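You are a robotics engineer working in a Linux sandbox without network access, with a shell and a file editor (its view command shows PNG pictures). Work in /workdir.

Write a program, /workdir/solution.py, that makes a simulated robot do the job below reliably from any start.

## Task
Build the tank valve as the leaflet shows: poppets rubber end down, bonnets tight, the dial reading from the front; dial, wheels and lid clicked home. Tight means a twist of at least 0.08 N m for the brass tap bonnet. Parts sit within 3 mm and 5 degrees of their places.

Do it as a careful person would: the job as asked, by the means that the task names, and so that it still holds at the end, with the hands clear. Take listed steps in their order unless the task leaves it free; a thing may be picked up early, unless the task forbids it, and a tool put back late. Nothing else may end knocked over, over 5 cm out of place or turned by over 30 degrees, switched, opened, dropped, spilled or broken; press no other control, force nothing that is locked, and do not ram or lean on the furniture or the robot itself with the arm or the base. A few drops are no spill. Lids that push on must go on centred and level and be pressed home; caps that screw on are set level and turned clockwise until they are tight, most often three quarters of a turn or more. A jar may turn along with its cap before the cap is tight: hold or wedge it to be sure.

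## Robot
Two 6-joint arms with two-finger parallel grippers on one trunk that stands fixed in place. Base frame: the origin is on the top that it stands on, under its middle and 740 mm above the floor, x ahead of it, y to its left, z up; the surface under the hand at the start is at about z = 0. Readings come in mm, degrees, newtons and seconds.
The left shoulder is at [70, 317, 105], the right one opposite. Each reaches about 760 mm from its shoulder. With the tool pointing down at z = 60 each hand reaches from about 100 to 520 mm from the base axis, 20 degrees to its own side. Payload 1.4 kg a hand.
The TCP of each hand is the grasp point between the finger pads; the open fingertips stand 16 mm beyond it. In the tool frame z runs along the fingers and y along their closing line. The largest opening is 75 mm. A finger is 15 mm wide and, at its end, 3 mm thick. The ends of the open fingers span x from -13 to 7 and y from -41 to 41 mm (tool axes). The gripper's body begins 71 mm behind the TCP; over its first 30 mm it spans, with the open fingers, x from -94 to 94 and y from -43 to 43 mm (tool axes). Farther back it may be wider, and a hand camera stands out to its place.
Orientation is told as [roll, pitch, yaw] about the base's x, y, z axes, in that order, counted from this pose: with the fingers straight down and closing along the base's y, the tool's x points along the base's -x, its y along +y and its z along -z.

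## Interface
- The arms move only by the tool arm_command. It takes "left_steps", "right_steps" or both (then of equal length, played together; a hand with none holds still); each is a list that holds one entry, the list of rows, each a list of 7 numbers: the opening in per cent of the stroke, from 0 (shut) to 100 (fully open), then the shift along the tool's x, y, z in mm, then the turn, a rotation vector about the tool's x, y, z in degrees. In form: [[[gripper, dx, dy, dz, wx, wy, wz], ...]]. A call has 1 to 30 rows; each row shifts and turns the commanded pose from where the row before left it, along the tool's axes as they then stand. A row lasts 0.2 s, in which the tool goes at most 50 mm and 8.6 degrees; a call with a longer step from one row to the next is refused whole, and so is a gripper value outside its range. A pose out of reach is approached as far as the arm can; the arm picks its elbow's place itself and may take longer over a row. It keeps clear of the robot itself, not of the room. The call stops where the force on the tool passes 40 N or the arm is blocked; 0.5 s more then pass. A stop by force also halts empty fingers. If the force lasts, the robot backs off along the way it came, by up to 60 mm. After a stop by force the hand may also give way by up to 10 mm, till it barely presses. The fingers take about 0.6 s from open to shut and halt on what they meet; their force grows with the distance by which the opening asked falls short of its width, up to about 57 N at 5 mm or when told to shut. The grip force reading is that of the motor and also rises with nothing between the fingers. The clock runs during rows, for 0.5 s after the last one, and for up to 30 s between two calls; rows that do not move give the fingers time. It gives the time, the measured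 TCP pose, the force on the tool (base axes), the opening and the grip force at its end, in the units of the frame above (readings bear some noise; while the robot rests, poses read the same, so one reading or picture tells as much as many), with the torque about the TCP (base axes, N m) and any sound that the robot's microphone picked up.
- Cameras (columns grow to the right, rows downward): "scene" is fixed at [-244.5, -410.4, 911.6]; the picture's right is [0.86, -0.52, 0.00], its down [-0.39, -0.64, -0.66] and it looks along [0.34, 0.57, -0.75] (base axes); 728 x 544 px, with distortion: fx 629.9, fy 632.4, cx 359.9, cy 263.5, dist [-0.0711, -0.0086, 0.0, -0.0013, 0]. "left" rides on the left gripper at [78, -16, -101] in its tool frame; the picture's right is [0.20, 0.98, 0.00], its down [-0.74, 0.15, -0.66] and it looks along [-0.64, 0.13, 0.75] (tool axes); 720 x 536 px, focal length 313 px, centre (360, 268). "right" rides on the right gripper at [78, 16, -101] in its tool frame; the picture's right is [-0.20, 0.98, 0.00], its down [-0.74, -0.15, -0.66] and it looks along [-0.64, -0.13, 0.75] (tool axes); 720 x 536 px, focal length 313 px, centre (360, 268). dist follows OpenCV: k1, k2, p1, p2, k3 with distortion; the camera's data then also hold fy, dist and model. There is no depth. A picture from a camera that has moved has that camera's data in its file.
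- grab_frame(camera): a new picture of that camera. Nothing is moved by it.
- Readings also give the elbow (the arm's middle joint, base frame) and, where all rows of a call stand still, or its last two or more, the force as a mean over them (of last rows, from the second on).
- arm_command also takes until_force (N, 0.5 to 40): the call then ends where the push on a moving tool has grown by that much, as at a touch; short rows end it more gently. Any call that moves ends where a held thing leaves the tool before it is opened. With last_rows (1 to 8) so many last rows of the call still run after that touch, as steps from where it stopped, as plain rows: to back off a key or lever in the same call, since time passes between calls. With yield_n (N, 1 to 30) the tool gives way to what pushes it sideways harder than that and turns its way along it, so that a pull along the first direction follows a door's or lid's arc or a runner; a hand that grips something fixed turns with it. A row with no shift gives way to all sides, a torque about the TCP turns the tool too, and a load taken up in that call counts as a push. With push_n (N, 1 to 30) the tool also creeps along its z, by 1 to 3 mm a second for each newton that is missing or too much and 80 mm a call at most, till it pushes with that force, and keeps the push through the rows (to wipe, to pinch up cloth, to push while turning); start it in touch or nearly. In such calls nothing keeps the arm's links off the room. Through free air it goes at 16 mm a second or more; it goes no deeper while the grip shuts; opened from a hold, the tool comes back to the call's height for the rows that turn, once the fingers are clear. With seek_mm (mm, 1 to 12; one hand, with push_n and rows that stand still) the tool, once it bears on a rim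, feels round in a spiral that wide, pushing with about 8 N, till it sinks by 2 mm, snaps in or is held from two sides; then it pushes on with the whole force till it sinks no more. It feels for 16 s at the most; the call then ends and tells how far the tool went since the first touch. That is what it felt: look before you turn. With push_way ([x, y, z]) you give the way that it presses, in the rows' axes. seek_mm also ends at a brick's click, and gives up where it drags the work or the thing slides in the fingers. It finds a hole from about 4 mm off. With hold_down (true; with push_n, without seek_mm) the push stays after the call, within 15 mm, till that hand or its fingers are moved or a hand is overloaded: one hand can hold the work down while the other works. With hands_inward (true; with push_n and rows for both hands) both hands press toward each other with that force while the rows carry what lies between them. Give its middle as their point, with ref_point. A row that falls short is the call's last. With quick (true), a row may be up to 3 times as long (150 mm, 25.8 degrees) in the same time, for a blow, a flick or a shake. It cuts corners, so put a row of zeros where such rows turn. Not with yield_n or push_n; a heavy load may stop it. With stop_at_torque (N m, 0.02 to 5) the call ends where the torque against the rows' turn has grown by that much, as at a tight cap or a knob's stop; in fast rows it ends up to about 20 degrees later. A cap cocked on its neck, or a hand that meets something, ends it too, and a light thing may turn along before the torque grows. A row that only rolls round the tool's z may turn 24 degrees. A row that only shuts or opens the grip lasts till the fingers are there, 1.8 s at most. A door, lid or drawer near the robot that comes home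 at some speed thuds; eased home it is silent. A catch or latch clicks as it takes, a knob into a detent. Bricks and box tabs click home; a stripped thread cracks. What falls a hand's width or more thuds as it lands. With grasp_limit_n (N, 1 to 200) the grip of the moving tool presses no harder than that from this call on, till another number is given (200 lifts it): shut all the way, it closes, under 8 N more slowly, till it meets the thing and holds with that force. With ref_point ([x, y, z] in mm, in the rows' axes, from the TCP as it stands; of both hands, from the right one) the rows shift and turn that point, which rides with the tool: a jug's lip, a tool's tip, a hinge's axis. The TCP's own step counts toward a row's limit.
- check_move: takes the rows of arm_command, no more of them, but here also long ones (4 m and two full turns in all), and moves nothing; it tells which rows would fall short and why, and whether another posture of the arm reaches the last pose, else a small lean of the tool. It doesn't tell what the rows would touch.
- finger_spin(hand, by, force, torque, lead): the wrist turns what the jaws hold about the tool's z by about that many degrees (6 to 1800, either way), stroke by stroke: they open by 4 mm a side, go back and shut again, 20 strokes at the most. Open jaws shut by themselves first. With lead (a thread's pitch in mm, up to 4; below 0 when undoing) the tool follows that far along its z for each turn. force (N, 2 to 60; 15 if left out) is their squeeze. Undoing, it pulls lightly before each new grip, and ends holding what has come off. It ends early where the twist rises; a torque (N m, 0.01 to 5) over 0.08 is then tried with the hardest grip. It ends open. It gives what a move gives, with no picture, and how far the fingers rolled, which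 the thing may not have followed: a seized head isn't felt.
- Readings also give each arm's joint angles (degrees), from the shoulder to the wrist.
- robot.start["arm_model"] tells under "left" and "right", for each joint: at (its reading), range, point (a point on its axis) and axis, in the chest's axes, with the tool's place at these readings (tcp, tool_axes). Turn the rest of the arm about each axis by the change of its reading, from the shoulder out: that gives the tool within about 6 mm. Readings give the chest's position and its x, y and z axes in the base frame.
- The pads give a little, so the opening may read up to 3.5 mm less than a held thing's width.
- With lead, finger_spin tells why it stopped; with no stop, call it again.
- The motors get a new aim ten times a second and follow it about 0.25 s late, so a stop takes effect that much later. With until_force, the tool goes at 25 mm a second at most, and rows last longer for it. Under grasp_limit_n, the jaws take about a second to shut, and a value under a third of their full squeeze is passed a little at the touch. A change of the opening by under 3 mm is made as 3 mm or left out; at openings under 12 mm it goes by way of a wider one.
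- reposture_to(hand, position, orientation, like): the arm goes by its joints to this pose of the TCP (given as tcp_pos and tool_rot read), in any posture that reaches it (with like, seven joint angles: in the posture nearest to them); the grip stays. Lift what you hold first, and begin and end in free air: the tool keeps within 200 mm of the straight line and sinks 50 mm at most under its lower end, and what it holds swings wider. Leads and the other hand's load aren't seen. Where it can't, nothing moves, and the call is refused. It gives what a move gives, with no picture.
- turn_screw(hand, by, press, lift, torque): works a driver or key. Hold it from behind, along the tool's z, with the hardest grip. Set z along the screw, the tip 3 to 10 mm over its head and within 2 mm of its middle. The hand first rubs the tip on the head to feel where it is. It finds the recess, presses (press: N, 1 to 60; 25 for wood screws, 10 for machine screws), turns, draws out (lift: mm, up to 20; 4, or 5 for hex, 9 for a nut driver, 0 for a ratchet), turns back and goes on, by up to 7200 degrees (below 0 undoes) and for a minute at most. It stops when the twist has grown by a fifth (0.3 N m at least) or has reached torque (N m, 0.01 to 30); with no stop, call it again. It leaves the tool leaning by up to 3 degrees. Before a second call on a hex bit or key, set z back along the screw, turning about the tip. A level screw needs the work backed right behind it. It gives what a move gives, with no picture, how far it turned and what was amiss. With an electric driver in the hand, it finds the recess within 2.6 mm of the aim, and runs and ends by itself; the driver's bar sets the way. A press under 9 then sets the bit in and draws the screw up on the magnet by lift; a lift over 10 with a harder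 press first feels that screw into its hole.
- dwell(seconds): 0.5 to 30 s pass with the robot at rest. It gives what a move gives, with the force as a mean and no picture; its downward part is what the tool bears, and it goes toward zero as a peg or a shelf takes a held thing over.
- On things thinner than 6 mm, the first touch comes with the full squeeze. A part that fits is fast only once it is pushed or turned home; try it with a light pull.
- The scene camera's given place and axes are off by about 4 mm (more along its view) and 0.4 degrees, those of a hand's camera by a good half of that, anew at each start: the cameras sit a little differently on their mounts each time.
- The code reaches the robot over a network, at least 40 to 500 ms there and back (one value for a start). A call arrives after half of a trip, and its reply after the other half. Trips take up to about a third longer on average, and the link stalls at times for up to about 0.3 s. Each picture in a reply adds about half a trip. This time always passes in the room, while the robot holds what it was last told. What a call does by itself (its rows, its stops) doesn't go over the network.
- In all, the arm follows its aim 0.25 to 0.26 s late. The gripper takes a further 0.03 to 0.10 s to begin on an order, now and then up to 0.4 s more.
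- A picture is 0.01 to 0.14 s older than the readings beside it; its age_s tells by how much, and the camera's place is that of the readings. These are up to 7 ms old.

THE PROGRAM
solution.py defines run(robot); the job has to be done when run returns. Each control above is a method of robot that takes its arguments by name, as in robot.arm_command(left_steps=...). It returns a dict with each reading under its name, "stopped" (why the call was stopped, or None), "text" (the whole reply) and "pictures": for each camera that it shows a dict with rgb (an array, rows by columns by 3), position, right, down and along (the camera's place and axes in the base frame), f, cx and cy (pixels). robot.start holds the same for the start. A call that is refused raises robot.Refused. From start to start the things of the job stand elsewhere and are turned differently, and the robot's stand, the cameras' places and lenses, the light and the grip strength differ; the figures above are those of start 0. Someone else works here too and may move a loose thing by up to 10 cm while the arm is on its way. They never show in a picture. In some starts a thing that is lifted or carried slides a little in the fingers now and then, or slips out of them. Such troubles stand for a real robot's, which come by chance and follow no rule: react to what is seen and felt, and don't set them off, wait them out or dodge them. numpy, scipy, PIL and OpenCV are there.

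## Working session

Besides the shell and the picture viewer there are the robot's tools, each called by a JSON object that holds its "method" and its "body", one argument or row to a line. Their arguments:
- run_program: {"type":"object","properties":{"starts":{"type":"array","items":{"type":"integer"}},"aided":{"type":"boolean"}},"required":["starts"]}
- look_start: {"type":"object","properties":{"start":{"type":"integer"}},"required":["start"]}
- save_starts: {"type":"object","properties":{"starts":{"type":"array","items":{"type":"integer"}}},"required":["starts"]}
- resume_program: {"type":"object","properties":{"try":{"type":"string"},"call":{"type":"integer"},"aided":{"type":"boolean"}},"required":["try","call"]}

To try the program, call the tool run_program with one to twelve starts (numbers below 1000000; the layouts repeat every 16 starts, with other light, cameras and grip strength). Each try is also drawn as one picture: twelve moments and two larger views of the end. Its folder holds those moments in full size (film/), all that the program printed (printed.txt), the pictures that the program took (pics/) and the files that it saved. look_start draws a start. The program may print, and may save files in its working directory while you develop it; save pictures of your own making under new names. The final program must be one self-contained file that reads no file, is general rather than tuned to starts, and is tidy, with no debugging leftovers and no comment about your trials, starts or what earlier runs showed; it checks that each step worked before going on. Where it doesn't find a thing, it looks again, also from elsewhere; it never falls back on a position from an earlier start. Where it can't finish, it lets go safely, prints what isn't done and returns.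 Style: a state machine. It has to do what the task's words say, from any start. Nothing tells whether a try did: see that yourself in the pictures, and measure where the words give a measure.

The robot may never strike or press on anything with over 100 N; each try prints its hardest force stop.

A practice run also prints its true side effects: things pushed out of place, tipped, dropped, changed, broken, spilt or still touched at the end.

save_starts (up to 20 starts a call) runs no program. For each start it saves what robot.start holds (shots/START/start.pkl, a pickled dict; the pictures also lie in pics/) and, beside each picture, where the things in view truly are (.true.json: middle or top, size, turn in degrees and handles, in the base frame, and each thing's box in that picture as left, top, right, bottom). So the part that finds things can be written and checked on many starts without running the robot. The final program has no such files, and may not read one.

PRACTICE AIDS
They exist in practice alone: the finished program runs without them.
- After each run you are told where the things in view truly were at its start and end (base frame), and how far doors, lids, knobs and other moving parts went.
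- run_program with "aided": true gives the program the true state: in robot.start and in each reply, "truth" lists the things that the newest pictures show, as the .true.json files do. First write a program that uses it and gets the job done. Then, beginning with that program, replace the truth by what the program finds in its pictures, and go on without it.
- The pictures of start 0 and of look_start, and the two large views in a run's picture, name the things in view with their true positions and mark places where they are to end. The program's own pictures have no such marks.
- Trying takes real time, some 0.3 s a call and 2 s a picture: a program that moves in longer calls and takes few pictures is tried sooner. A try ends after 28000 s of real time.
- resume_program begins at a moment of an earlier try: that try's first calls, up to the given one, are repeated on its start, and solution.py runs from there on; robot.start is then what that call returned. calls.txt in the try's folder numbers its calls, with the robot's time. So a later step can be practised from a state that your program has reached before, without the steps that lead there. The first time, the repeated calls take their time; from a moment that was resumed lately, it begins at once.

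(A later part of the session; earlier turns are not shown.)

```bash
cd /workdir; sed -n 1880,2290p solution.py
```

```text
LET_GO = 9.0        # and by so much when they let go of it, or where there is no room for more
HAND_LIFT = 25.0    # an empty hand comes down on a part in its place from this far above
GRAZE = 2.5         # where nothing else will do, a gap may seem short by so much: it is known no better
STOP_COST, NARROW_COST = 15.0, 20.0


@dataclass
class Move:
    arm: Arm
    thing: Thing
    grip: Grip
    start: np.ndarray   # the thing's pose when it is taken, turned so as to suit the grip
    goal: np.ndarray    # and when it is let go
    final: bool         # whether that is its place on the valve
    cost: float


def cheapest(moves):
    return min((move for move in moves if move and move.cost < np.inf), key=lambda move: move.cost, default=None)


def upright_enough(tools):
    return (tools[:, 2, 2] < -0.29) & (np.abs(tools[:, 2, 1]) < 0.66)


def squeeze_cost(gaps):
    return np.select([gaps > 0.8, gaps > -GRAZE], [12 / np.maximum(gaps, 0.8) ** 1.5, 150 - 60 * gaps], np.inf)


def strain(arm, tools, lift):
    """The cost of holding the tool at each pose and lifting it from there; inf if out of reach."""
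    costs = np.full(len(tools), np.inf)
    sound = np.flatnonzero(upright_enough(tools))
    if len(sound):
        tools = tools[sound]
        sight = -tools[:, 2, :3] @ unit((-78, 0, 125))
        out = np.linalg.norm(tools[:, :2, 3] - foot(arm.side)[:2, 3], axis=1)
        costs[sound] = (40 * np.maximum(0.65 - sight, 0) ** 2 + 50 * tools[:, 2, 1] ** 2
                        + (np.maximum(175 - out, 0) / 15) ** 2)
        for height in (0, lift):
            joints = arm.joints_for(withdrawn(tools, height))
            room, stretch = joint_room(joints), np.maximum(BENT_ELBOW - joints[:, 2], 0)
            costs[sound] += np.where(room > 3, (np.maximum(14 - room, 0) / 9) ** 2 + (stretch / 4) ** 2, np.inf)
    return costs


class Planner:
    def __init__(self, bench):
        self.bench = bench
        self.failed = []    # arms and poses of their tools that came to nothing

    def misgivings(self, arm, tools):
        """The cost of trying again what has come to nothing."""
        times = sum(np.exp(-np.sum(((tools - tool)[..., :3, :] / (0.6, 0.6, 0.6, 40)) ** 2, axis=(-2, -1)))
                    for other, tool in self.failed if other is arm)
        return 6 * times * (1 + times)

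    def access(self, arm, poses, grips, play, lift, skip=()):
        """The cost of having a hand at a thing, by the thing's pose and the grip."""
        tools = (poses[:, None] @ np.array([grip.tool for grip in grips])).reshape(-1, 4, 4)
        widths = np.tile(np.minimum([grip.width + play for grip in grips], STROKE), len(poses))
        costs = strain(arm, tools, lift)
        for width in np.unique(widths[np.isfinite(costs)]):
            chosen = np.flatnonzero(np.isfinite(costs) & (widths == width))
            _, first, same = np.unique(tools[chosen].round(2).reshape(-1, 16) + 0.0, axis=0,
                                       return_index=True, return_inverse=True)
            gaps = np.full(len(first), FAR)
            for height in (0, 0.3 * lift, lift):
                clear = np.flatnonzero(gaps > -GRAZE)
                for some in np.array_split(clear, len(clear) // 400 + 1) if len(clear) else ():
                    joints = arm.joints_for(withdrawn(tools[chosen[first[some]]], height))
                    gaps[some] = np.min([gaps[some], *self.bench.room(arm, joints, width, skip, alone=True)], axis=0)
            costs[chosen] += squeeze_cost(gaps[same.ravel()])
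        return (costs + self.misgivings(arm, tools)).reshape(len(poses), -1)

    def picks(self, arm, thing):
        """The costs of taking a thing, by its turn and the grip. The camera should see it from above it."""
        grips, poses = thing.kind.grips, thing.pose @ thing.turns
        costs = self.access(arm, poses, grips, PLAY, LIFT)
        if costs.min() > NARROW_COST:
            costs = np.minimum(costs, self.access(arm, poses, grips, LET_GO, LIFT) + NARROW_COST)
        costs += [grip.cost for grip in grips]
        turns, usable = np.nonzero(costs < np.inf)
        if len(usable):
            tools = poses[turns] @ np.array([grips[index].tool for index in usable])
            eyes = (withdrawn(tools, LIFT) @ arm.mount)[:, :3, 3]
            sights = np.linspace(thing.middle, eyes, 20, axis=1)[:, 3:]
            gaps = self.bench.gaps(np.concatenate([sights, np.zeros_like(sights[..., :1])], axis=2), [thing])
            costs[turns, usable] += np.interp(gaps, (3, 10), (40, 0))
        return costs

    def opening(self, move):
        """How wide the fingers are to stand before they take the thing."""
        wide, narrow = (self.access(move.arm, move.start[None], [move.grip], play, LIFT) for play in (PLAY, LET_GO))
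        return min(move.grip.width + (LET_GO if narrow + NARROW_COST < wide else PLAY), STROKE)

    def drops(self, arm, thing, goals, grips, lift, final):
        """The costs of leaving a thing, by the goal and the grip. A part goes in best under an upright hand."""
        costs = [25 * (1 + grip.spot[2, 2]) if grip.cost < ROUGH else np.inf for grip in grips] if final else 0
        return self.access(arm, goals, grips, LET_GO, lift, [thing]) + costs

    def move_to(self, thing, picks, goals, lift, final):
        """The best move of a thing to one of the goals, if there is any."""
        moves = []
        for arm, costs in zip(self.bench.arms, picks):
            usable = np.flatnonzero(costs.min(axis=0) < np.inf)
            if len(usable):
                grips, costs = [thing.kind.grips[index] for index in usable], costs[:, usable]
                totals = self.drops(arm, thing, goals, grips, lift, final) + costs.min(axis=0)
                goal, grip = np.unravel_index(totals.argmin(), totals.shape)
                start = thing.pose @ thing.turns[costs[:, grip].argmin()]
                moves.append(Move(arm, thing, grips[grip], start, goals[goal], final,
                                  totals.min() + apart(thing.pose, goals[goal]) / 200))
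        return cheapest(moves)

    def stops(self, thing, rests):
        """Poses in which a thing could be put down, and the rest that each of them has."""
        found = [(flat(*spot, 0, yaw) @ rest, index) for spot in self.bench.free_spots(thing)
                 for index, rest in enumerate(rests) for yaw in range(0, 360, 30)]
        stops, ways = np.array([stop for stop, _ in found]).reshape(-1, 4, 4), np.array([way for _, way in found], int)
        skin = thing.kind.shape.skin
        clear = self.bench.gaps(place_balls(stops, np.c_[skin, np.ones(len(skin))]), [thing]) > 15
        return stops[clear], ways[clear]

    def holds(self, kind, stops, ways):
        """The rough costs of having a hand at a thing on the open bench, by arm, stop and grip."""
        own = np.array([grip.tool for grip in kind.grips])
        costs = np.full((len(self.bench.arms), len(stops), len(own)), np.inf)
        for way in np.unique(ways):
            placed = place_balls(kind.rests[way] @ own, gripper_balls(1, 30))
            low = squeeze_cost((placed[..., 2] - placed[..., 3]).min(axis=1))
            usable = np.flatnonzero(np.isfinite(low) & upright_enough(kind.rests[way] @ own))
            tools = stops[ways == way, None] @ own[usable]
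            for each, arm in zip(costs, self.bench.arms):
                strains = strain(arm, tools.reshape(-1, 4, 4), LIFT).reshape(tools.shape[:2])
                each[np.ix_(ways == way, usable)] = low[usable] + strains
        return costs

    def stopover(self, thing, picks, goals, lift):
        """The best move to a free spot on the bench from which the thing gets to a goal, in some more moves."""
        kind, arms = thing.kind, self.bench.arms
        stops, ways = self.stops(thing, kind.rests[:1] if thing.upright else kind.rests)
        if not len(stops):
            return None
        holds = self.holds(kind, stops, ways)
        takes = holds + [grip.cost for grip in kind.grips]
        last = np.array([self.drops(arm, thing, goals, kind.grips, lift, True).min(axis=0) for arm in arms])
        barred = np.where((ways > 0) & (kind is DIAL), np.inf, 0)
        values = STOP_COST + barred + (takes + last[:, None]).min(axis=(0, 2))
        for _ in range(3):
            onward = (holds + values[:, None]).min(axis=1)
            values = np.minimum(values, STOP_COST + (takes + onward[:, None]).min(axis=(0, 2)))
        totals = (holds + np.min(picks, axis=1)[:, None]).min(axis=(0, 2)) + values
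        moves = []
        for index in np.argsort(totals)[:min(30, np.isfinite(totals).sum())]:
            if any(move.cost < totals[index] + 6 for move in moves):
                break
            move = self.move_to(thing, picks, stops[index:index + 1], LIFT, False)
            if move:
                now, thing.pose = thing.pose, stops[index]
                again = np.min([self.picks(arm, thing) for arm in arms], axis=1)
                move.cost += STOP_COST + np.min(again + np.minimum(onward, last + barred[index]))
                thing.pose = now
                moves.append(move)
        return cheapest(moves)

    def put_down(self, move):
        """The best move that frees a hand of what it holds: to a free spot, or back to where it was."""
        arm, thing = move.arm, move.thing
        stops, ways = self.stops(thing, thing.kind.rests)
        stops, ways = np.vstack([stops, move.start[None]]), np.r_[ways, 1]
        grips = [move.grip, replace(move.grip, spot=inverse(arm.load.pose) @ arm.load.pinch)]
        costs = (self.access(arm, stops, grips, LET_GO, LIFT, [thing]) + (STOP_COST + 10, 0)
                 + (STOP_COST * (ways > 0) + np.linalg.norm(stops[:, :2, 3] - arm.tool[:2, 3], axis=1) / 100)[:, None])
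        stop, grip = np.unravel_index(costs.argmin(), costs.shape) if costs.min() < np.inf else (-1, 0)
        return Move(arm, thing, grips[grip], move.start, stops[stop], False, 0.0)

    def landing(self, move):
        """The tool's pose that sets the held thing down: as level as the hand has room for, if it has slid."""
        arm, held, planned = move.arm, move.arm.load.pose, inverse(move.grip.tool)
        lowest = move.thing.kind.lowest
        for share in (1.0, 0.75, 0.5, 0.25, 0.0):
            tool = move.goal @ inverse(planned @ from_step(share * to_step(inverse(planned) @ held)))
            tool = raised(tool, lowest(move.goal) - lowest(tool @ held))
            joints = arm.joints_for([tool, withdrawn(tool, LIFT)])
            if joint_room(joints).min() > 2 and np.min(self.bench.room(arm, joints, arm.width, [move.thing])) > 0:
                return tool
        tool = move.goal @ move.grip.tool
        return raised(tool, max(0.0, lowest(move.goal) - lowest(tool @ held)))

    def handle(self, thing, seat, grips, play, sweeps):
        """The best move that has a hand at a part in its place, and turns it by one of the sweeps."""
        moves = []
        for arm, sweep in itertools.product(self.bench.arms, sweeps):
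            poses = np.array([seat @ flat(0, 0, 0, yaw) for yaw in np.linspace(0, sweep, round(abs(sweep) / 15) + 1)])
            costs = self.access(arm, poses, grips, play, HAND_LIFT, [thing]).max(axis=0)
            costs += [4 * grip.cost for grip in grips]
            moves.append(Move(arm, thing, grips[costs.argmin()], seat, seat @ flat(0, 0, 0, sweep), True,
                              costs.min() + 10 * sweeps.index(sweep)))
        return cheapest(moves)

    def rescue(self, step, later_steps):
        """A move that brings a part for a later step out of a place where this step would shut it in."""
        placed = Thing(step.kind, step.seat(self.bench.base(step).pose, step.home), True)
        for later in later_steps:
            for thing in self.bench.find(later.kind):
                picks = [self.picks(arm, thing) for arm in self.bench.arms]
                self.bench.things.append(placed)
                shut_in = np.min([self.picks(arm, thing) for arm in self.bench.arms]) > np.min(picks) + ROUGH
                self.bench.things.pop()
                move = shut_in and self.stopover(thing, picks, later.goals(placed.pose), later.lift)
                if move:
                    return move
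        return None

    def plan(self, step, things):
        """The best next move for a step, with one of the things that would do for it."""
        goals = step.goals(self.bench.base(step).pose)
        picks = {thing: [self.picks(arm, thing) for arm in self.bench.arms] for thing in things}
        direct = cheapest(self.move_to(thing, picks[thing], goals, step.lift, True)
                          for thing in things if thing.upright or thing.kind is not DIAL)
        if direct and direct.cost < 25:
            return direct
        return cheapest([direct] + [self.stopover(thing, picks[thing], goals, step.lift) for thing in things])


# --------------------------------------------------------------------------------------
# Where to look next for things that are missing.
# --------------------------------------------------------------------------------------

class Search:
    """The hope that a missing thing is at each of some places: cells of the bench, and leads."""

    def __init__(self, bench, centre, spreads, fallen=False):
        """spreads: pairs of a distance from the centre and the hope for a cell within it."""
        self.bench = bench
        cells = CELLS[::6, ::6].reshape(-1, 3)
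        reach = np.min([np.linalg.norm(cells - foot(arm.side)[:3, 3], axis=1) for arm in bench.arms], axis=0)
        cells = cells[(reach < 780) & bench.within(cells)]
        self.places = cells + np.outer(12 + fallen * bench.floor(cells), UP)
        away = np.linalg.norm(cells[:, :2] - centre[:2], axis=1)
        self.hope = sum(share / (1 + (away / radius) ** 8) for radius, share in spreads)
        self.limits = np.full(len(cells), 5.0 if fallen else 8.0)   # the doubt at which a look tells nothing
        self.sides = np.zeros_like(cells)                           # from where a lead was last seen
        self.kinds = [None] * len(cells)

    def chances(self, camera):
        """How likely a hand's camera at a pose is to show well enough what is at each place."""
        local, eye = carry(inverse(camera), self.places), camera[:3, 3]
        x, y = (local[:, :2] / np.maximum(local[:, 2:], 1)).T
        open_sight = (np.abs(x) < 1.05) & (-0.78 < y) & (y < 0.5) & ((y < -0.2) | (np.abs(x) > 0.45 + 0.6 * y))
        fresh = np.where(np.sum(unit(eye - self.places) * self.sides, axis=1) < 0.9, 1.0, 0.4)
        return open_sight * fresh * np.clip(2 - 2 * doubt_from(eye, self.places) / self.limits, 0, 1)

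    def looked(self, view, leads):
        if view.joints is not None:
            shown = view.shows(carry(inverse(view.camera), self.places))
            self.hope *= 1 - self.chances(view.camera) * np.where(shown, 0.85, 0.4)
        for lead in leads:
            kind, place = lead.thing.kind, lead.thing.middle
            near = np.flatnonzero(np.linalg.norm(self.places - place, axis=1) < 35)
            index = next((index for index in near if self.kinds[index] is kind), len(self.kinds))
            if index == len(self.kinds):
                self.places, self.sides = np.vstack([self.places, place]), np.vstack([self.sides, UP])
                self.hope, self.limits = np.r_[self.hope, 700 * (lead.score - LIKELY) + 10], np.r_[self.limits, 3.5]
                self.kinds.append(kind)
            elif lead.thing.doubt < 2.5:
                self.places[index], self.hope[index] = place, 3 * self.hope[index]
            self.sides[index] = unit(view.camera[:3, 3] - place)

    def next_look(self):
        """The arm and the joint angles that promise the most for the way."""
        missing = [None] + self.bench.missing()
        taken = self.bench.gaps(np.c_[self.places, np.zeros(len(self.places))][:, None]) < 1
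        hope = self.hope * [kind in missing for kind in self.kinds] * ~taken + 1e-12
        options = []
        for index in self.bench.dice.choice(len(hope), 8, p=hope ** 1.5 / np.sum(hope ** 1.5)):
            for arm in self.bench.arms:
                rows = self.bench.vantages(arm, self.places[index], (170, 400), 400, alone=True)[:25]
                for joints, tool in zip(rows, arm.frames(rows)[-1] if len(rows) else ()):
                    gain = hope @ self.chances(tool @ arm.mount)
                    options.append((gain / (400 + route_length(arm.joints, [joints])), arm, joints))
        if not options:
            self.hope **= 0.5
            raise Setback("no arm can look where things may be")
        return max(options, key=lambda option: option[0])[1:]


# --------------------------------------------------------------------------------------
# The job, as a state machine. Each state is a method that returns the next state.
# --------------------------------------------------------------------------------------

State = enum.Enum("State", "FIND_VALVE CALIBRATE SURVEY PLAN APPROACH GRASP CARRY SET_DOWN INSERT "
                           "RELEASE CHECK SCREW PRESS ALIGN RECOVER FINISH END")

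TIGHT, PITCH = 0.2, 1.25    # N m that a bonnet is turned to, and mm that it sinks in a turn
MOST_TURNS = 6
HOVER = 3.0                 # a part is lined up this far over what it goes into
ASTRAY = 5.0                # one that is seen this far aside has not gone in
MOST_SETBACKS, MOST_MOVES, MOST_SEARCHES = 24, 40, 24   # for one step
MOST_LOOKS = 48             # in one search
MOST_TOUCHES = 4            # tries at making a placed part fast and true


class Job:
    def __init__(self, robot):
        self.robot = robot
        self.arms = [Arm(robot, "left"), Arm(robot, "right")]
        self.bench = Bench(self.arms)
        self.eyes, self.planner = Eyes(self.bench), Planner(self.bench)
        self.spotter = Spotter(self.bench, self.eyes)
        self.calibration = self.search = None
        self.first_views = []               # those of the valve that the arms were calibrated by
        self.steps = list(LEAFLET_STEPS)    # those that are still to be done
        self.arm = self.arms[0]             # the one that is at work
        self.move = None                    # the one that is under way
        self.placed = None                  # a part that is on the valve, but not yet checked
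        self.fast = False                   # whether that part has clicked, or is tight
        self.setbacks = self.moves = self.searches = self.looks = self.touches = 0

    def run(self):
        state = State.FIND_VALVE
        while state is not State.END:
            try:
                state = getattr(self, state.name.lower())()
            except (Setback, self.robot.Refused, ValueError) as trouble:    # ValueError: an unsolvable pose or fit
                print("Setback:", trouble)
                self.setbacks += 1
                state = (State.RECOVER if self.setbacks <= MOST_SETBACKS + 3 else
                         State.FINISH if self.setbacks <= MOST_SETBACKS + 6 else State.END)
        print("Not done: " + ", ".join(step.title for step in self.steps) if self.steps else "The valve is built.")

    @property
    def step(self):
        return self.steps[0]

    def park(self, arm):
        if np.abs(arm.joints - PARKED).max() > 8:
            self.bench.travel(arm, PARKED)

    def go(self, arm, joints):
        """Move an arm, with the other one out of the way."""
        for other in self.arms:
            if other is not arm:
                self.park(other)
        self.arm = arm
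        self.bench.travel(arm, np.ravel(joints))

    def look_from_elsewhere(self, arm, point, tried, room=20):
        """A picture of a point, from joint angles unlike those tried so far."""
        options = np.zeros((0, 6))
        for distances in ((180, 290), (290, 400), (400, 560)):
            if len(options) < 25:
                options = np.vstack([options, self.bench.vantages(arm, point, distances, room=room, alone=True)])
        if not len(options):
            raise Setback(f"the {arm.name} hand cannot get a view of that place")
        tried.append(max(options, key=lambda option: min([route_length(option, [old]) for old in tried], default=0)
                         - 0.25 * route_length(arm.joints, [option])))
        arm.opening = 15
        self.go(arm, tried[-1])
        return arm.look()

    def overview(self):
        return View(self.robot.grab_frame(camera="scene")["pictures"]["scene"])

    # Getting to know the bench --------------------------------------------------------

    def find_valve(self):
        self.bench.things, self.bench.valve = self.bench.find(STAND, seated=True), None
        for arm in self.arms:
            if arm.opening == STROKE:
                arm.find_fingers()
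            arm.opening = 15
            self.park(arm)
        views = [View(self.robot.start["pictures"]["scene"]), self.overview()]
        fit = NO_FIT if self.setbacks else best_fit(map(valve_in_scene, views))
        for arm in self.arms:
            if fit.quality < 0.6:
                self.go(arm, LOOKOUT + ((0, 35, -35)[self.setbacks % 3], 0, 0, 0, 0, 0))
                fit = valve_from_hand(arm.look())
        if fit.quality < 0.6:
            raise Setback("the valve is not to be seen")
        valve = self.bench.valve = Thing(VALVE, flat(*fit.pose[:2, 3], 0, yaw_of(fit.pose)), True)
        fit = best_fit(find_leaflet(view, valve.pose) for view in views)
        self.bench.things += [valve, Thing(LEAFLET, flat(*fit.pose[:2, 3], 0, yaw_of(fit.pose)), True)]
        self.calibration = Calibration(self.arms, valve)
        return State.CALIBRATE

    def calibrate(self):
        valve = self.bench.valve
        for arm in self.arms:
            tried = [joints for joints, *_ in arm.sightings]
            while len(arm.sightings) < 7:
                if len(tried) > len(arm.sightings) + 4:
                    raise Setback(f"the {arm.name} hand's camera does not see the valve")
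                view = self.look_from_elsewhere(arm, carry(valve.pose, (0, 0, 55)), tried,
                                                45 if len(arm.sightings) < 3 else 20)
                fit = see_valve(view, valve.pose)
                if fit.quality > 0.58:
                    self.calibration.add(arm, view, fit)
                    self.first_views.append((arm, view))
                view.maps.clear()
        self.search = Search(self.bench, valve.middle, [(480, 1.0)])
        for arm, view in self.first_views:
            view.camera = arm.frames(view.joints)[-1][0] @ arm.mount
        self.first_views.sort(key=lambda each: each[1].camera[2, 3])
        while self.first_views:
            self.take_in(self.first_views.pop()[1])
        self.take_in(self.overview())
        return State.SURVEY
```

```bash
cd /workdir; sed -n 2290,2652p solution.py
```

```text
    def take_in(self, view):
        """Learn what a picture tells of the loose things."""
        for thing in self.spotter.review(view):
            self.miss(thing)
        self.search.looked(view, self.spotter.discover(view))

    def miss(self, thing, fallen=False):
        """Begin a search for a thing that is not where it was."""
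        if thing in self.bench.things:
            self.bench.things.remove(thing)
        if fallen:
            self.spotter.upset.add(thing.kind)
            self.spotter.fallen.add(thing.kind)
        self.search = Search(self.bench, thing.middle, [(130, 1.0), (260, 0.2), (600, 0.04)],
                             thing.kind in self.spotter.fallen)
        self.searches += 1
        if self.searches <= MOST_SEARCHES:
            self.looks = 0

    def survey(self):
        missing = set(self.bench.missing()) - {BLOCK}
        if self.placed or not missing or self.looks >= MOST_LOOKS / 3 and self.bench.find(self.step.kind):
            return State.PLAN
        if self.looks >= MOST_LOOKS:
            print(f"The {self.step.title} is nowhere to be seen.")
            return State.FINISH
        self.looks += 1
        if self.looks == 8:
            self.spotter.upset |= missing
        if self.looks == MOST_LOOKS // 2:
            self.spotter.fallen |= missing
            self.search = Search(self.bench, self.bench.valve.middle, [(130, 2.0), (600, 1.0)], True)
        arm, joints = self.search.next_look()
        arm.opening = 15
        self.go(arm, joints)
        if self.looks % 4 == 0:
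            self.take_in(self.overview())
        self.take_in(arm.look())
        return State.SURVEY

    # Fetching a part ------------------------------------------------------------------

    def plan(self):
        self.moves += 1
        if self.moves > MOST_MOVES:
            return State.FINISH
        if self.placed:
            return State.CHECK
        early = self.step.kind is HOUSING and self.moves < MOST_MOVES / 3
        self.move = (early and self.planner.rescue(self.step, self.steps[1:])
                     or self.planner.plan(self.step, self.bench.find(self.step.kind)))
        if self.move is None:
            for thing in self.bench.find(self.step.kind):
                self.miss(thing)
            raise Setback(f"no arm can bring the {self.step.title} to its place")
        return State.APPROACH

    def hover(self):
        """Bring the open fingers over the thing that is to be taken."""
        arm, move = self.move.arm, self.move
        arm.opening = self.planner.opening(move)
        self.go(arm, arm.joints_for(withdrawn(move.thing.pose @ move.grip.tool, LIFT)))

    def approach(self):
        arm, thing, grip, start = self.move.arm, self.move.thing, self.move.grip, self.move.start
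        thing.pose = start
        self.hover()
        poor_sight = arm.camera[2, 3] < 2 * thing.middle[2] + 15 or self.planner.misgivings(arm, start @ grip.tool) > 20
        view = self.look_from_elsewhere(arm, thing.middle, []) if poor_sight else arm.look()
        there = self.spotter.confirm(thing, view)
        gone = self.spotter.review(view, skip=thing) + [thing] * (not there)
        change = to_step(inverse(start @ grip.spot) @ thing.pose @ grip.spot)
        if not gone and norm(change[:3]) < 8 and norm(change[3:]) < 7:
            if poor_sight:
                self.hover()
            return State.GRASP
        self.planner.failed.append((arm, start @ grip.tool))
        self.move, thing.pose = None, first_of(at_rest(thing.kind, thing.pose), thing.pose)
        for each in gone:
            self.miss(each)
        if gone:
            self.take_in(view)
        return State.SURVEY

    def grasp(self):
        arm, thing, grip = self.arm, self.move.thing, self.move.grip
        tool = thing.pose @ grip.tool
        arm.glide(withdrawn(tool, 25))
        if not arm.glide(tool, 5, until_force=12):
            arm.settle(tool, (0, 0, FINGERTIP), 1.2, 3)
        if arm.short_of(tool) > 4:
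            raise Setback(f"the fingers did not get down to the {thing.kind.name}")
        held = inverse(arm.tool) @ thing.pose
        arm.set_fingers(0, grasp_limit_n=thing.kind.squeeze)
        if not grip.width - 4.5 < arm.width < grip.width + 3.5 or arm.width < 0.7:
            self.spotter.misgrips += [thing.middle] * (arm.width < 0.7)
            self.spotter.upset.add(thing.kind)
            raise Setback(f"the fingers did not close on the {thing.kind.name}")
        held = shifted(held, (0, -(held @ grip.spot)[1, 3], 0))
        arm.load = Load(thing, grip, held, held, arm.width)
        arm.rise(LIFT, 10)
        self.see_load(arm.look(), aside=1.0)
        self.check_hold()
        arm.load.taken = arm.load.pose
        return State.CARRY

    def see_load(self, view, aside=0.3):
        """See how the held part sits in the fingers."""
        load, fit = self.arm.load, self.eyes.fit_load(self.arm, view, aside)
        if fit.quality > POOR_FIT:
            load.thing.pose = faced(load.thing.kind, view, fit.pose)
            load.pose = inverse(self.arm.tool) @ load.thing.pose

    def check_hold(self):
        """A part that has slid much on its way to the valve has to be taken anew."""
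        shift, tilt = self.arm.load.slide
        if self.move.final and (shift > 4.5 or tilt > 12):
            raise Setback(f"the {self.move.thing.kind.name} has slid in the fingers")

    def carry(self):
        arm, move = self.arm, self.move
        if move.final:
            self.go(arm, arm.joints_for(raised(move.goal, self.step.lift) @ inverse(arm.load.pose)))
            return State.INSERT
        self.go(arm, arm.joints_for(withdrawn(self.planner.landing(move), LIFT)))
        return State.SET_DOWN

    def let_go(self, lift):
        arm, load = self.arm, self.arm.load
        arm.load = self.move = None
        arm.relax()
        load.thing.pose = arm.tool @ load.pose
        arm.set_fingers(load.grip.width + LET_GO)
        arm.rise(lift)

    def set_down(self):
        arm, thing = self.arm, self.move.thing
        self.see_load(arm.look())
        tool = self.planner.landing(self.move)
        arm.glide(raised(tool, 10), 5, until_force=12)
        arm.settle(raised(tool, 7), (0, 0, FINGERTIP), 2.0, 1)
        for force in (5, 9):
            arm.glide(raised(tool, -5), 2, until_force=force)
            if arm.tool[2, 3] < tool[2, 3] + 2:
                break
        if arm.tool[2, 3] > tool[2, 3] + 7:
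            raise Setback(f"the {thing.kind.name} does not get down to the bench there")
        self.spotter.upset.add(thing.kind)
        self.let_go(LIFT)
        thing.pose = first_of(at_rest(thing.kind, thing.pose), thing.pose)
        return State.SURVEY

    # Putting it in --------------------------------------------------------------------

    def see_base(self, view):
        return self.eyes.fit_base(self.bench.base(self.step), view).pose

    def sight_seat(self):
        """Look at the held part and at its base. Returns the part's pose at height zero over its place."""
        view = self.arm.look()
        self.see_load(view)
        return self.step.seat(self.see_base(view), 0, self.move.goal)

    def insert(self):
        def tool_at(level):
            return seat @ pose(UP * level) @ inverse(load.pose)

        def height():
            return (inverse(seat) @ arm.tool @ load.pose)[2, 3]

        def aside():
            return norm((inverse(seat) @ arm.tool @ load.pose)[:2, 3])

        def down_to(level):
            return height() < level and aside() < ASTRAY

        arm, step, load = self.arm, self.step, self.arm.load
        seat, arm.clicked = self.sight_seat(), False
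        self.check_hold()
        entered = max(step.mouth - 3, step.release + 1)
        for level in np.arange(step.clear, step.mouth + HOVER + 10, -25):
            arm.settle(tool_at(level), load.pose[:3, 3], 2.5, 1)
        for attempt in range(5):
            arm.glide(tool_at(step.mouth + HOVER), 5, until_force=10)
            seat = self.sight_seat()
            self.check_hold()
            if attempt > 1:     # sight alone has not led to the hole: aim a little aside
                asides = ring(0.3 * attempt, 0, corners=3, phase=yaw_of(inverse(seat) @ arm.tool))
                seat = seat @ pose(asides[attempt % 3])
            arm.settle(tool_at(step.mouth + HOVER - 1), load.pose[:3, 3], 0.5)
            arm.glide(tool_at(entered - 2), 2, until_force=7)
            seat = self.sight_seat()
            upright = arm.tool[2, 2] < -0.77    # a hand that leans more slides off as it feels round
            if height() > entered and aside() < 3 and upright:
                arm.seek(5)
                seat = self.sight_seat()
            for force in (7, 10, 14):
                if down_to(entered) and height() > step.release + 2:
                    arm.glide(tool_at(step.release - force / 2.5), 2, until_force=force)
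                    arm.relax()
            if step.press and down_to(entered):
                arm.press(step.press)
            if step.press and arm.clicked:
                return State.RELEASE
            if step.press or not down_to(step.release + 1):
                seat = self.sight_seat()
            if down_to(step.release + step.slack) and (attempt > 1 or not step.press):
                return State.RELEASE
            arm.glide(raised(arm.tool, step.mouth + HOVER + 10 - height()), 4)
            seat = self.sight_seat()
        raise Setback(f"the {step.title} does not go in")

    def release(self):
        step, thing, like = self.step, self.move.thing, self.move.goal
        self.placed, self.touches, thing.seated = thing, 0, True
        try:
            self.let_go(step.lift)
        finally:
            self.fast = bool(step.press) and self.arm.clicked
            thing.pose = step.seat(self.bench.base(step).pose, step.release if step.kind is BONNET else step.home, like)
        return State.CHECK

    # Making it fast -------------------------------------------------------------------

    def reach_placed(self, grips, play, sweeps=(0,)):
        """Bring a hand over the placed part. Returns the part's axis as it is seen from there."""
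        thing, step, base = self.placed, self.step, self.bench.base(self.step)
        seat = step.seat(base.pose, (step.release + step.home) / 2, thing.pose)
        self.touches += 1
        self.move = move = self.planner.handle(thing, seat, grips, play, sweeps)
        if move is None:
            raise Setback(f"no hand gets at the {step.title}")
        move.arm.opening = move.grip.width + play
        self.go(move.arm, move.arm.joints_for(raised(seat @ move.grip.tool, HAND_LIFT)))
        return self.see_base(move.arm.look()) @ inverse(base.pose) @ seat

    def take_placed(self, tool, squeeze):
        """Bring the open fingers to a pose round the placed part, and close them."""
        arm, width = self.arm, self.move.grip.width
        if arm.short_of(tool) > 4:
            arm.glide(tool, 5, until_force=12)
        if arm.short_of(tool) < 8:
            arm.settle(tool, (0, 0, FINGERTIP), 1.0, 3)
        if arm.short_of(tool) > 4:
            raise Setback(f"the fingers met something beside the {self.step.title}")
        arm.set_fingers(0, grasp_limit_n=squeeze)
        if abs(arm.width - width) > 4.5:
            raise Setback(f"the fingers did not close on the {self.step.title}")

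    def leave_placed(self):
        self.arm.rise(HAND_LIFT)
        self.move = None
        return State.CHECK

    def screw(self):
        axis = self.reach_placed([grip for grip in BONNET.grips if grip.width < 23], 12, (-140, -80))
        arm, move = self.arm, self.move
        first, stroke = axis @ move.grip.tool, 20 + yaw_of(inverse(move.start) @ move.goal)
        for _ in range(round(MOST_TURNS * 360 / abs(stroke))):
            self.take_placed(first, 20)
            if arm.swing(axis, stroke, PITCH, TIGHT / 2):
                arm.set_fingers(0, grasp_limit_n=BONNET.squeeze)
                self.fast = arm.swing(axis, -20, PITCH, TIGHT, 2.0)
            arm.set_fingers(move.grip.width + 12)
            if self.fast:
                break
            arm.swing(axis, yaw_of(first @ inverse(arm.tool)))
        return self.leave_placed()

    def press(self):
        top = self.placed.kind.shape.size[2]
        axis = self.reach_placed(pinches((0, 0, top), 0, range(0, 360, 30), (0,)), 0)
        arm, tool = self.arm, axis @ self.move.grip.tool
        arm.clicked = False
        arm.settle(raised(tool, 6), (0, 0, FINGERTIP), 1.0)
        arm.glide(raised(tool, -4), 2, until_force=7)
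        arm.press(self.step.press + 3)
        self.fast = self.fast or arm.clicked
        return self.leave_placed()

    def align(self):
        error = yaw_of(inverse(self.bench.valve.pose) @ self.placed.pose)
        axis = self.reach_placed([grip for grip in DIAL.grips if grip.cost < 3], 10, (-error,))
        self.take_placed(axis @ self.move.grip.tool, DIAL.squeeze)
        self.arm.swing(axis, -error, 0, 0.4, 2.0)
        self.arm.set_fingers(self.move.grip.width + 10)
        return self.leave_placed()

    def judge(self, view):
        """What a picture tells of the placed part: its fit, and its step from where it is to end."""
        thing, step, base = self.placed, self.step, self.bench.base(self.step)
        view.camera = base.pose @ inverse(self.see_base(view)) @ view.camera
        fit = self.eyes.fit_seated(thing, view)
        fit.pose = self.spotter.marked(thing, view, fit.pose)
        return fit, to_step(inverse(step.seat(base.pose, step.home, fit.pose)) @ fit.pose)

    def check(self):
        thing, step, tried, fits = self.placed, self.step, [self.arm.joints], []
        for attempt in range(3):
            view = self.look_from_elsewhere(self.arm, thing.middle, tried) if attempt else self.arm.look()
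            fit, off = self.judge(view)
            fits.append(fit)
            tilt = angle_between(fit.pose[:3, 2], UP)
            highest = 2 if self.fast and not attempt else 8     # a single picture is a poor judge of height
            least = POOR_FIT if self.fast else max(POOR_FIT, *(each.quality - 0.1 for each in fits))
            if fit.quality < least or norm(off[:2]) > 2.5 or tilt > 4.5 or off[2] > highest:
                continue
            loose = (step.press or step.kind is BONNET) and (off[2] > 2 or not self.fast)
            if self.touches < MOST_TOUCHES and (loose or step.kind is DIAL and abs(off[5]) > 2):
                thing.pose = fit.pose
                return State.ALIGN if not loose else State.PRESS if step.press else State.SCREW
            if abs(off[5]) < 5 and (off[2] < 1 and fit.quality > GOOD_FIT if loose else off[2] < 2.5):
                if loose:
                    print(f"The {step.title} is in its place, but was not felt to get fast.")
                thing.pose, self.placed = fit.pose, None
                self.steps.pop(0)
                self.setbacks = self.moves = self.searches = 0
                self.planner.failed.clear()
                return State.SURVEY if self.steps else State.FINISH
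        fit = best_fit(fits)
        thing.pose, thing.seated, self.placed = fit.pose, False, None
        self.spotter.upset.add(thing.kind)
        if fit.quality < GOOD_FIT:
            self.miss(thing, fallen=True)
        raise Setback(f"the {step.title} does not sit right")

    # Getting out of trouble -----------------------------------------------------------

    def recover(self):
        arm, move = self.arm, self.move
        if arm.load and arm.slipped:
            move.thing.pose = arm.tool @ arm.load.pose
            if move.final and apart(move.thing.pose, move.goal) < 5 and move.thing.pose[2, 3] < self.step.mouth + 5:
                return State.RELEASE
            arm.load = None
            self.miss(move.thing, fallen=True)
        elif move:
            self.planner.failed.append((move.arm, (move.goal if arm.load else move.start) @ move.grip.tool))
        if arm.load:
            self.move = self.planner.put_down(move)
            if move.final and apart(arm.tool @ arm.load.pose, move.goal) < 20:
                arm.rise(self.step.clear - (arm.tool @ arm.load.pose)[2, 3])
            return State.CARRY
        self.move = None
        if move and self.bench.room(arm, arm.joints, arm.width)[0][0] < 10:
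            arm.set_fingers(max(arm.opening, arm.width + LET_GO, move.grip.width + LET_GO))
            arm.rise(30)
        if self.setbacks >= MOST_SETBACKS or not self.steps:
            return State.FINISH
        return State.SURVEY if self.search else State.CALIBRATE if self.first_views else State.FIND_VALVE

    def finish(self):
        if self.arm.load:
            self.arm.lower()
            self.let_go(LIFT)
        for arm in sorted(self.arms, key=lambda arm: arm.tool[2, 3]):
            self.park(arm)
        return State.END


def run(robot):
    Job(robot).run()
```

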